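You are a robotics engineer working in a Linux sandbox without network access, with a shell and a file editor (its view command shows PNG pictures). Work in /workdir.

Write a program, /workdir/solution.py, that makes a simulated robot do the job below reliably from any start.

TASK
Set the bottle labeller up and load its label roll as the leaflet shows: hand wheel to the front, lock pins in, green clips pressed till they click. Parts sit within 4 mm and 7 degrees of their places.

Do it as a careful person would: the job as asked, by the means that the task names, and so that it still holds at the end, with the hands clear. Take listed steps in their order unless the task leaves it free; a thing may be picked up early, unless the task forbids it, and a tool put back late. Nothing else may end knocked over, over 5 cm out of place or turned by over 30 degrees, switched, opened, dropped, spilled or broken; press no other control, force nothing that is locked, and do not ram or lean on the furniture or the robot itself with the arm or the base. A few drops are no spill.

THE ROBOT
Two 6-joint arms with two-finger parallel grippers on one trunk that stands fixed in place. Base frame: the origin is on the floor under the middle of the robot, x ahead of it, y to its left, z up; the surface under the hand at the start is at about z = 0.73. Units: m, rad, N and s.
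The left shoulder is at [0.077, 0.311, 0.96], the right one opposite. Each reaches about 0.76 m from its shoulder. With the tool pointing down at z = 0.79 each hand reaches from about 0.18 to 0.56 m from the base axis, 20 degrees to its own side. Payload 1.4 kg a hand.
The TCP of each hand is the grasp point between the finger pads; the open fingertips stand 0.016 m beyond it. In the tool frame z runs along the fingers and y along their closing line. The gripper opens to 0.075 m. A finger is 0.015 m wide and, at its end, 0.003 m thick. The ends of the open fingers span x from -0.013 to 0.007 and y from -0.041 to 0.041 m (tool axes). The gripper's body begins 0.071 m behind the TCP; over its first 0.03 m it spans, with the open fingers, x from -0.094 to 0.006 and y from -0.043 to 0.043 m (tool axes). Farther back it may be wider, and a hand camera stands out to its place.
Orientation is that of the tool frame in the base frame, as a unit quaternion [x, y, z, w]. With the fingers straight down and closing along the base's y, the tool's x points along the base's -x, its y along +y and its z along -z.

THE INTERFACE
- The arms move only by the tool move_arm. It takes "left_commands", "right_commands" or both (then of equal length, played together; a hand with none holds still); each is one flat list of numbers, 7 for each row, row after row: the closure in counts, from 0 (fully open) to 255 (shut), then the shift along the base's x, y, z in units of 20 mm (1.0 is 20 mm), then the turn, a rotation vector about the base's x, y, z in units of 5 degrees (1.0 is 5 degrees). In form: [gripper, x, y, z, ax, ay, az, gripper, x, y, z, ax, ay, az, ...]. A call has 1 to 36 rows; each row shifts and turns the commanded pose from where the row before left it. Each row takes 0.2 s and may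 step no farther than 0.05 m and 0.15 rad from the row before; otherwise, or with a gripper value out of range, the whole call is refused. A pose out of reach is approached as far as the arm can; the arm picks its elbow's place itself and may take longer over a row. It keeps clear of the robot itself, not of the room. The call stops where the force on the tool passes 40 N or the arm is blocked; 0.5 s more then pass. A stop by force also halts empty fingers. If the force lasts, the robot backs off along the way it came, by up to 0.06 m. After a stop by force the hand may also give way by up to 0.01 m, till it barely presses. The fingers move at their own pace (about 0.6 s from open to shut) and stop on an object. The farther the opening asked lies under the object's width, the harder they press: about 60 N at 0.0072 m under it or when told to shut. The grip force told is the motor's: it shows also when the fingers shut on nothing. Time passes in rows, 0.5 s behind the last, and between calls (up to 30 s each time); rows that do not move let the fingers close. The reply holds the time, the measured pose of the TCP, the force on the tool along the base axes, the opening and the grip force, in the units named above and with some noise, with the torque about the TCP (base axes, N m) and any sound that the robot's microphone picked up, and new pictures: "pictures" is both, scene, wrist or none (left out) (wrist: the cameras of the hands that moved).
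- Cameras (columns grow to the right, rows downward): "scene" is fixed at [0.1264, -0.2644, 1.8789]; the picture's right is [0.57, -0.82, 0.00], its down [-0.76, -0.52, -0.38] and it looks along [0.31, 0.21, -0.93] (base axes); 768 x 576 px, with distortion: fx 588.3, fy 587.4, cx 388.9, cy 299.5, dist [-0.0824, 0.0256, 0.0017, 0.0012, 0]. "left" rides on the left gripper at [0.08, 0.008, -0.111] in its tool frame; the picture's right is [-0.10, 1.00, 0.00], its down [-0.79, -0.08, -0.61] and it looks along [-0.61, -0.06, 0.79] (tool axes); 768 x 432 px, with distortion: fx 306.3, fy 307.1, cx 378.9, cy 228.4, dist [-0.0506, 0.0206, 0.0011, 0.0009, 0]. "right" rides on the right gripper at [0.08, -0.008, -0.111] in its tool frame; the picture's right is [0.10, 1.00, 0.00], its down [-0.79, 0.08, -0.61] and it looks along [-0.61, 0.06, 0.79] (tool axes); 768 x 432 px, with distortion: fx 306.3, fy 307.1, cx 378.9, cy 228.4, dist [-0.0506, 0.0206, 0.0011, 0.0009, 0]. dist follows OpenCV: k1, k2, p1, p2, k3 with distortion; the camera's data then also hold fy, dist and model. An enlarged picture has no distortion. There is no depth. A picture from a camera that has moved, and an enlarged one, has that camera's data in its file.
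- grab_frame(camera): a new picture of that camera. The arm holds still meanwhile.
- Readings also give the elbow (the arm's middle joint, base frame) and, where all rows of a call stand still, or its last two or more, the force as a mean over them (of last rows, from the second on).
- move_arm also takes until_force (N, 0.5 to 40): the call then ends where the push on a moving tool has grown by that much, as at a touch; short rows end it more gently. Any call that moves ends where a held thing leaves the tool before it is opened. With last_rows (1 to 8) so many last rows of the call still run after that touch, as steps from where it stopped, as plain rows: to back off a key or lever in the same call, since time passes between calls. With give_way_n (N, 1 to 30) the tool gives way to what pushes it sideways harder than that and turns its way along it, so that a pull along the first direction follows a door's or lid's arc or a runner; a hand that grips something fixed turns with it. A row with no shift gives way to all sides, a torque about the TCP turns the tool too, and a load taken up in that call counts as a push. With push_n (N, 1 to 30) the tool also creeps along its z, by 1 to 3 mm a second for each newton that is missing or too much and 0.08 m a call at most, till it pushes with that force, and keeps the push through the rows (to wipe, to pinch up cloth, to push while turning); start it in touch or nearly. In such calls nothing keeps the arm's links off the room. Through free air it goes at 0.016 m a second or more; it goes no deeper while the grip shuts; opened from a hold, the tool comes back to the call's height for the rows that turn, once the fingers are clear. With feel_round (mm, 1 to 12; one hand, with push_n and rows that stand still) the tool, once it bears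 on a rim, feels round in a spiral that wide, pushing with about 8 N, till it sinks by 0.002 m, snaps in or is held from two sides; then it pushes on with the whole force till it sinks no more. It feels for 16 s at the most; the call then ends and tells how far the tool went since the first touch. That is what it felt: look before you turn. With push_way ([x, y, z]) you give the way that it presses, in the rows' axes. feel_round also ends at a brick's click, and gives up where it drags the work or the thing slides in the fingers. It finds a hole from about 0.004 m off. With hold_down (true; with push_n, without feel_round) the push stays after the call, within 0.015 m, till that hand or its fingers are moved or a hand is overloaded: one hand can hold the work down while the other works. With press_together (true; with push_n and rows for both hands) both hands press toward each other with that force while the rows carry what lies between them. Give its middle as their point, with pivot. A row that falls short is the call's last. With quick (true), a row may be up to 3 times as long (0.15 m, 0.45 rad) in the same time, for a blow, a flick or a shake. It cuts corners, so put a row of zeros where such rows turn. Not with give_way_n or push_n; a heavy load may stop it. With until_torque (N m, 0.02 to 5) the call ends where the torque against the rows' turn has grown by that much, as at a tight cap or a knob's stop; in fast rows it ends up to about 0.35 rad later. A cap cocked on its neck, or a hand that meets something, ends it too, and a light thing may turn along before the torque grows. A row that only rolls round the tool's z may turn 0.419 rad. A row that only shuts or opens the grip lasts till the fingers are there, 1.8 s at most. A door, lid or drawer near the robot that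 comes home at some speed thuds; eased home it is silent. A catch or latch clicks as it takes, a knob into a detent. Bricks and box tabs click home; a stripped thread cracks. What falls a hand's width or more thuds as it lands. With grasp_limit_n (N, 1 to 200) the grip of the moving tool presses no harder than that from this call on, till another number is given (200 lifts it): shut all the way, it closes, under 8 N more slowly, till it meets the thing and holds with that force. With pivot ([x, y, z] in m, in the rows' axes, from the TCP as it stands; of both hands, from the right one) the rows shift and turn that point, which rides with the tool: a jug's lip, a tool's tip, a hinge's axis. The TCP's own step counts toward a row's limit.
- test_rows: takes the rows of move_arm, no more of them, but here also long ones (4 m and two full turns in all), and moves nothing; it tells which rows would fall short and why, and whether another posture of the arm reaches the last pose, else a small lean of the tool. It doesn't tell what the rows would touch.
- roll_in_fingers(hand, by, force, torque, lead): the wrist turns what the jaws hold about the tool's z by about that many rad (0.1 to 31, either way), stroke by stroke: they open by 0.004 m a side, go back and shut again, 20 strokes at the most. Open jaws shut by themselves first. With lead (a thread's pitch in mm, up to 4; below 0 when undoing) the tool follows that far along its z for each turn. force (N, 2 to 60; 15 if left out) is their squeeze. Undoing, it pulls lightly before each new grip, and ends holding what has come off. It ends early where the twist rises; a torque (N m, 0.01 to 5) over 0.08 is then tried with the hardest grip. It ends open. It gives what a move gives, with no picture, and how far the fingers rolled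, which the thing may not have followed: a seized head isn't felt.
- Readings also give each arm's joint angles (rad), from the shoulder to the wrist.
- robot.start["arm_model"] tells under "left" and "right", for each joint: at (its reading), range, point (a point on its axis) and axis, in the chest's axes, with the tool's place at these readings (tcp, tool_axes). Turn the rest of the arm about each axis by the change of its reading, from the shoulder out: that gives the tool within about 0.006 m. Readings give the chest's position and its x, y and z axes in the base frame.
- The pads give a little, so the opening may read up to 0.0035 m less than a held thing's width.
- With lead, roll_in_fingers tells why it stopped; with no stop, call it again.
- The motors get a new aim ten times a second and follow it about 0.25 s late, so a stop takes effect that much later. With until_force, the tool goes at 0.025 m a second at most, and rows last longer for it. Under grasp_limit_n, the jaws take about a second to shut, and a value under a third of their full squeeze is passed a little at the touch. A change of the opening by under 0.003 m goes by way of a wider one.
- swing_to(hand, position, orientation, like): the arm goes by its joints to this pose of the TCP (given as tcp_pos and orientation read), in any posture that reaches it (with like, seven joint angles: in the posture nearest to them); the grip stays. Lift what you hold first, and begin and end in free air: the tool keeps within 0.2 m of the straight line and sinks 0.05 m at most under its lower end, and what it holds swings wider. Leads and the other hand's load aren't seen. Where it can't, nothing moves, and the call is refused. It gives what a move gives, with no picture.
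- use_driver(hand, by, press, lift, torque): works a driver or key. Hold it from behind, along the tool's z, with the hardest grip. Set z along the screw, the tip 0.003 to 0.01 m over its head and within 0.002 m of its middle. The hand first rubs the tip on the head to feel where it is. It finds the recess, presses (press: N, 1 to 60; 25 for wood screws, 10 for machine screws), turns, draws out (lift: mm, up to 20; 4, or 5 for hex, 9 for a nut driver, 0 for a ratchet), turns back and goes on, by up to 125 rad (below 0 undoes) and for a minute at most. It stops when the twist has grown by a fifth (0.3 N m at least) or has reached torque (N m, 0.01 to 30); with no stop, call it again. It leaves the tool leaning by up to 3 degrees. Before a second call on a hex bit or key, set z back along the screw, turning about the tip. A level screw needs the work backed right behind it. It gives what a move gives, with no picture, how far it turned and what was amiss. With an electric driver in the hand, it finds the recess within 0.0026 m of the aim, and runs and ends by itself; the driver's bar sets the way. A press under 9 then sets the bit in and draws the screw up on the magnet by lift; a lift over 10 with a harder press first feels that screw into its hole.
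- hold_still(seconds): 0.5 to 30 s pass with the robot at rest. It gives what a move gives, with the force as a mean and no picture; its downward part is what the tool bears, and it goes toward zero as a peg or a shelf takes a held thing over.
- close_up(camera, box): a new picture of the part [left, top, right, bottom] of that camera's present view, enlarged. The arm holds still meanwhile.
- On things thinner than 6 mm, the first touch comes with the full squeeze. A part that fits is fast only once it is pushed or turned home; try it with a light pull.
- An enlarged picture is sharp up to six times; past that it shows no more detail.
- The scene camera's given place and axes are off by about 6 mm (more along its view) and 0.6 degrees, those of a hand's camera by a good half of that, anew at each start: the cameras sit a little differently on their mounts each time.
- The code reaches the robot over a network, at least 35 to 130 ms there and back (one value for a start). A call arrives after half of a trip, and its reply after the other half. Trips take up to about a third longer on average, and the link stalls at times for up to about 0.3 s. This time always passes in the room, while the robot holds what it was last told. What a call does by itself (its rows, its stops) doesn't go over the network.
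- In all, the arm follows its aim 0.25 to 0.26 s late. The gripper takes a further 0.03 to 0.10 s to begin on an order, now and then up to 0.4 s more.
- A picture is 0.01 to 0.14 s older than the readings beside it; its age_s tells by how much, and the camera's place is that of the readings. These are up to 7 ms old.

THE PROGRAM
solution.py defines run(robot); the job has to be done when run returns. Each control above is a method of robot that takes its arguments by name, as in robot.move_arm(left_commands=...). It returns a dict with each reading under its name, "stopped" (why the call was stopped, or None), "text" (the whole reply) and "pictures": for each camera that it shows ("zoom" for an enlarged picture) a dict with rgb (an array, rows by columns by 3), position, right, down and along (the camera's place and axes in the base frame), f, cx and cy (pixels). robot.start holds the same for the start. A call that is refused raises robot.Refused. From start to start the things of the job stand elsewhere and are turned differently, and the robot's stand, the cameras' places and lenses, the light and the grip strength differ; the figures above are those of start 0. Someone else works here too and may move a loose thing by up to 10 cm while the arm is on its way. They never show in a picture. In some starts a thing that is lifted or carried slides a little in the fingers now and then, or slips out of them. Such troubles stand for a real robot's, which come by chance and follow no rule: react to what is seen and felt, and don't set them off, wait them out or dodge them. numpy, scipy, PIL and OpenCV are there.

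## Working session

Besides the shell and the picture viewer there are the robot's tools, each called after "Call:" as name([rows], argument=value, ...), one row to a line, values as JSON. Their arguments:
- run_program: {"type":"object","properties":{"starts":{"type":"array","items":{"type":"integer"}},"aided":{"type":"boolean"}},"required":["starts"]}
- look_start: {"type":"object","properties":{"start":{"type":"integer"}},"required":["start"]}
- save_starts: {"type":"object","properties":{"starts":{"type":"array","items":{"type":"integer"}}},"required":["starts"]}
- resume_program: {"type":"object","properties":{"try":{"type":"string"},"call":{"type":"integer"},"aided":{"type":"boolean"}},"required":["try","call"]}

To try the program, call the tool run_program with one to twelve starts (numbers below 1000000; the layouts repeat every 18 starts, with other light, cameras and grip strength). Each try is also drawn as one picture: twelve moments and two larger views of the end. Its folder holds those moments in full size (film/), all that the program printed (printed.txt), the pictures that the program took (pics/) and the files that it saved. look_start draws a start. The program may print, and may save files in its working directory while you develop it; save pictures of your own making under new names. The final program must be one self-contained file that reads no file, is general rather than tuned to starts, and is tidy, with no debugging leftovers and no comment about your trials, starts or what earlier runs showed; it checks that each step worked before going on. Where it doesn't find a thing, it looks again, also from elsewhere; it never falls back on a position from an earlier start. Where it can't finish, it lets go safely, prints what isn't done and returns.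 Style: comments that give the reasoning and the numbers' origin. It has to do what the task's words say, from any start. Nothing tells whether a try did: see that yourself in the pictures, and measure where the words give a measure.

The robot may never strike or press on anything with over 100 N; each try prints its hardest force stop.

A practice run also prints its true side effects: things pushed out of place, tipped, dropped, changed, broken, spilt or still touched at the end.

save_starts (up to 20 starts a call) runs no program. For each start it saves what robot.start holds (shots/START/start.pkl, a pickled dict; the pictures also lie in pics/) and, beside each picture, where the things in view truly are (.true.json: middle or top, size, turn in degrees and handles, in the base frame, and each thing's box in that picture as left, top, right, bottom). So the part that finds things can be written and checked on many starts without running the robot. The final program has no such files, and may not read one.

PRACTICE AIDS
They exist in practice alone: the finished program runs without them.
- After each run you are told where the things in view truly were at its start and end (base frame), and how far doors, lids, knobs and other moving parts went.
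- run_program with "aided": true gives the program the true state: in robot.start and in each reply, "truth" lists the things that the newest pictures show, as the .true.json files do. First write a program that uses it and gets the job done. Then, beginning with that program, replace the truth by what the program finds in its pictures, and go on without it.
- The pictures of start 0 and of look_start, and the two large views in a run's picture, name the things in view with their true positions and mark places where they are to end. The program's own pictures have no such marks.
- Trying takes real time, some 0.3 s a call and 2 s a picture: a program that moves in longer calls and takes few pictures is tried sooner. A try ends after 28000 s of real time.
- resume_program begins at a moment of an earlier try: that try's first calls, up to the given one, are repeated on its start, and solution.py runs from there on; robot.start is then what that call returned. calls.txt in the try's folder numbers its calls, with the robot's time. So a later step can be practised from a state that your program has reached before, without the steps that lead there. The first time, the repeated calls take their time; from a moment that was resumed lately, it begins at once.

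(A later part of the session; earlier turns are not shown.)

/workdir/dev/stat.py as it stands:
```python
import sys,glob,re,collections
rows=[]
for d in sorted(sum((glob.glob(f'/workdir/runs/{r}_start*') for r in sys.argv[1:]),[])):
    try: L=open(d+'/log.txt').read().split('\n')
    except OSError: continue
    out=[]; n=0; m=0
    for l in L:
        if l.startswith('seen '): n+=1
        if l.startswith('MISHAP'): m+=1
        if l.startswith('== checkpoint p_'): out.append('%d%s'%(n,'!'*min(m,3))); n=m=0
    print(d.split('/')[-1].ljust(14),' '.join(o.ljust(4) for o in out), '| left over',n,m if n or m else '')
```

```bash
cd /workdir && cmp solution.py dev/final_045.py && echo "identical" && wc -l solution.py && python3 -m py_compile solution.py && echo compiled && grep -nE "open\(|pickle|np\.load|imread|truth|imwrite|\.save\(" solution.py; grep -nE "^(import|from) " solution.py; python3 dev/stat.py 045 2>&1 | tail -40
```

```text
identical
2187 solution.py
compiled
264:        """How far each point is from the solids; near corners a little less than the truth."""
1123:        """One view tells distance poorly. What seems sunk into the floor is in truth nearer to the camera."""
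18:from contextlib import suppress
19:from functools import cached_property, lru_cache, reduce
20:from itertools import product
22:import cv2
23:import numpy as np
24:from scipy.linalg import block_diag
25:from scipy.optimize import least_squares
26:from scipy.spatial import ConvexHull
27:from scipy.spatial.transform import Rotation
```

```bash
cd /workdir && grep -niE "trial|earlier run|start [0-9]|debug|TODO|practice|seen in|runs? showed" solution.py | head -20; sed -n 1,60p solution.py
```

```text
604:        """Mean agreement with the picture, 0 to about 1, for each of many trial motions."""
679:        score. Random trials are narrowed down as the edges are blurred less and less."""
700:                trials = best[:, None] + rng.standard_normal((len(best), 24, 6)) @ root.T
701:                trials[:, 0] = best
702:                rates = rate(trials.reshape(-1, 6), blur).reshape(len(best), -1)
703:                best = trials[np.arange(len(best)), rates.argmax(1)][np.argsort(-rates.max(1))]
1347:            raise Mishap('the %s is not seen in the fingers' % self.held.kind.name)
"""Set up the bottle labeller and load its label roll, in the leaflet's order: side plates, black roller,
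orange roller with its hand wheel to the front, peel plate, green clips, disc, roll, spool, disc, lock pins.

The parts fit with about a millimetre of play, while the arms' readings are off by several millimetres and
degrees. So nothing is placed by the readings alone:

- Shapes of the kit are fitted to the edges in the hand cameras' pictures. The labeller and the boards in
  the same picture tell where the hand truly is, and the held part is measured in the fingers.
- Each grip is chosen to suit both where the part lies and where it goes, within the arm's reach and clear of
  all else. If there is none, the part is first laid down turned.
- The joints' friction is overcome by short kicks, and the last millimetres are felt with a few newtons.
- Every part is looked at after it is let go, and the clips are listened to. What has been moved, has slipped
  or doesn't sit is looked for and taken again.

Poses are 4 x 4 matrices in metres, in the robot's base frame. Doubts and tolerances are 6 x 6 covariances of
a shift and a turn.
"""
from contextlib import suppress
from functools import cached_property, lru_cache, reduce
from itertools import product

import cv2
import numpy as np
from scipy.linalg import block_diag
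from scipy.optimize import least_squares
from scipy.spatial import ConvexHull
from scipy.spatial.transform import Rotation

MM = 0.001
DEG = np.pi / 180
EX, EY, EZ = np.eye(3)


class Mishap(Exception):
    """A step didn't turn out as it should."""


# ---------------------------------------------------------------------------------------------
# Poses
# ---------------------------------------------------------------------------------------------

def unit(v):
    v = np.asarray(v, float)
    return v / np.maximum(np.linalg.norm(v, axis=-1, keepdims=True), 1e-12)


def rot(vector):
    return cv2.Rodrigues(np.asarray(vector, float))[0]


def rotvec(matrix):
    return Rotation.from_matrix(matrix).as_rotvec()


def pose(position=(0, 0, 0), rotation=None):
    T = np.eye(4)
    T[:3, 3] = position
    if rotation is not None:
        T[:3, :3] = rotation
    return T
```

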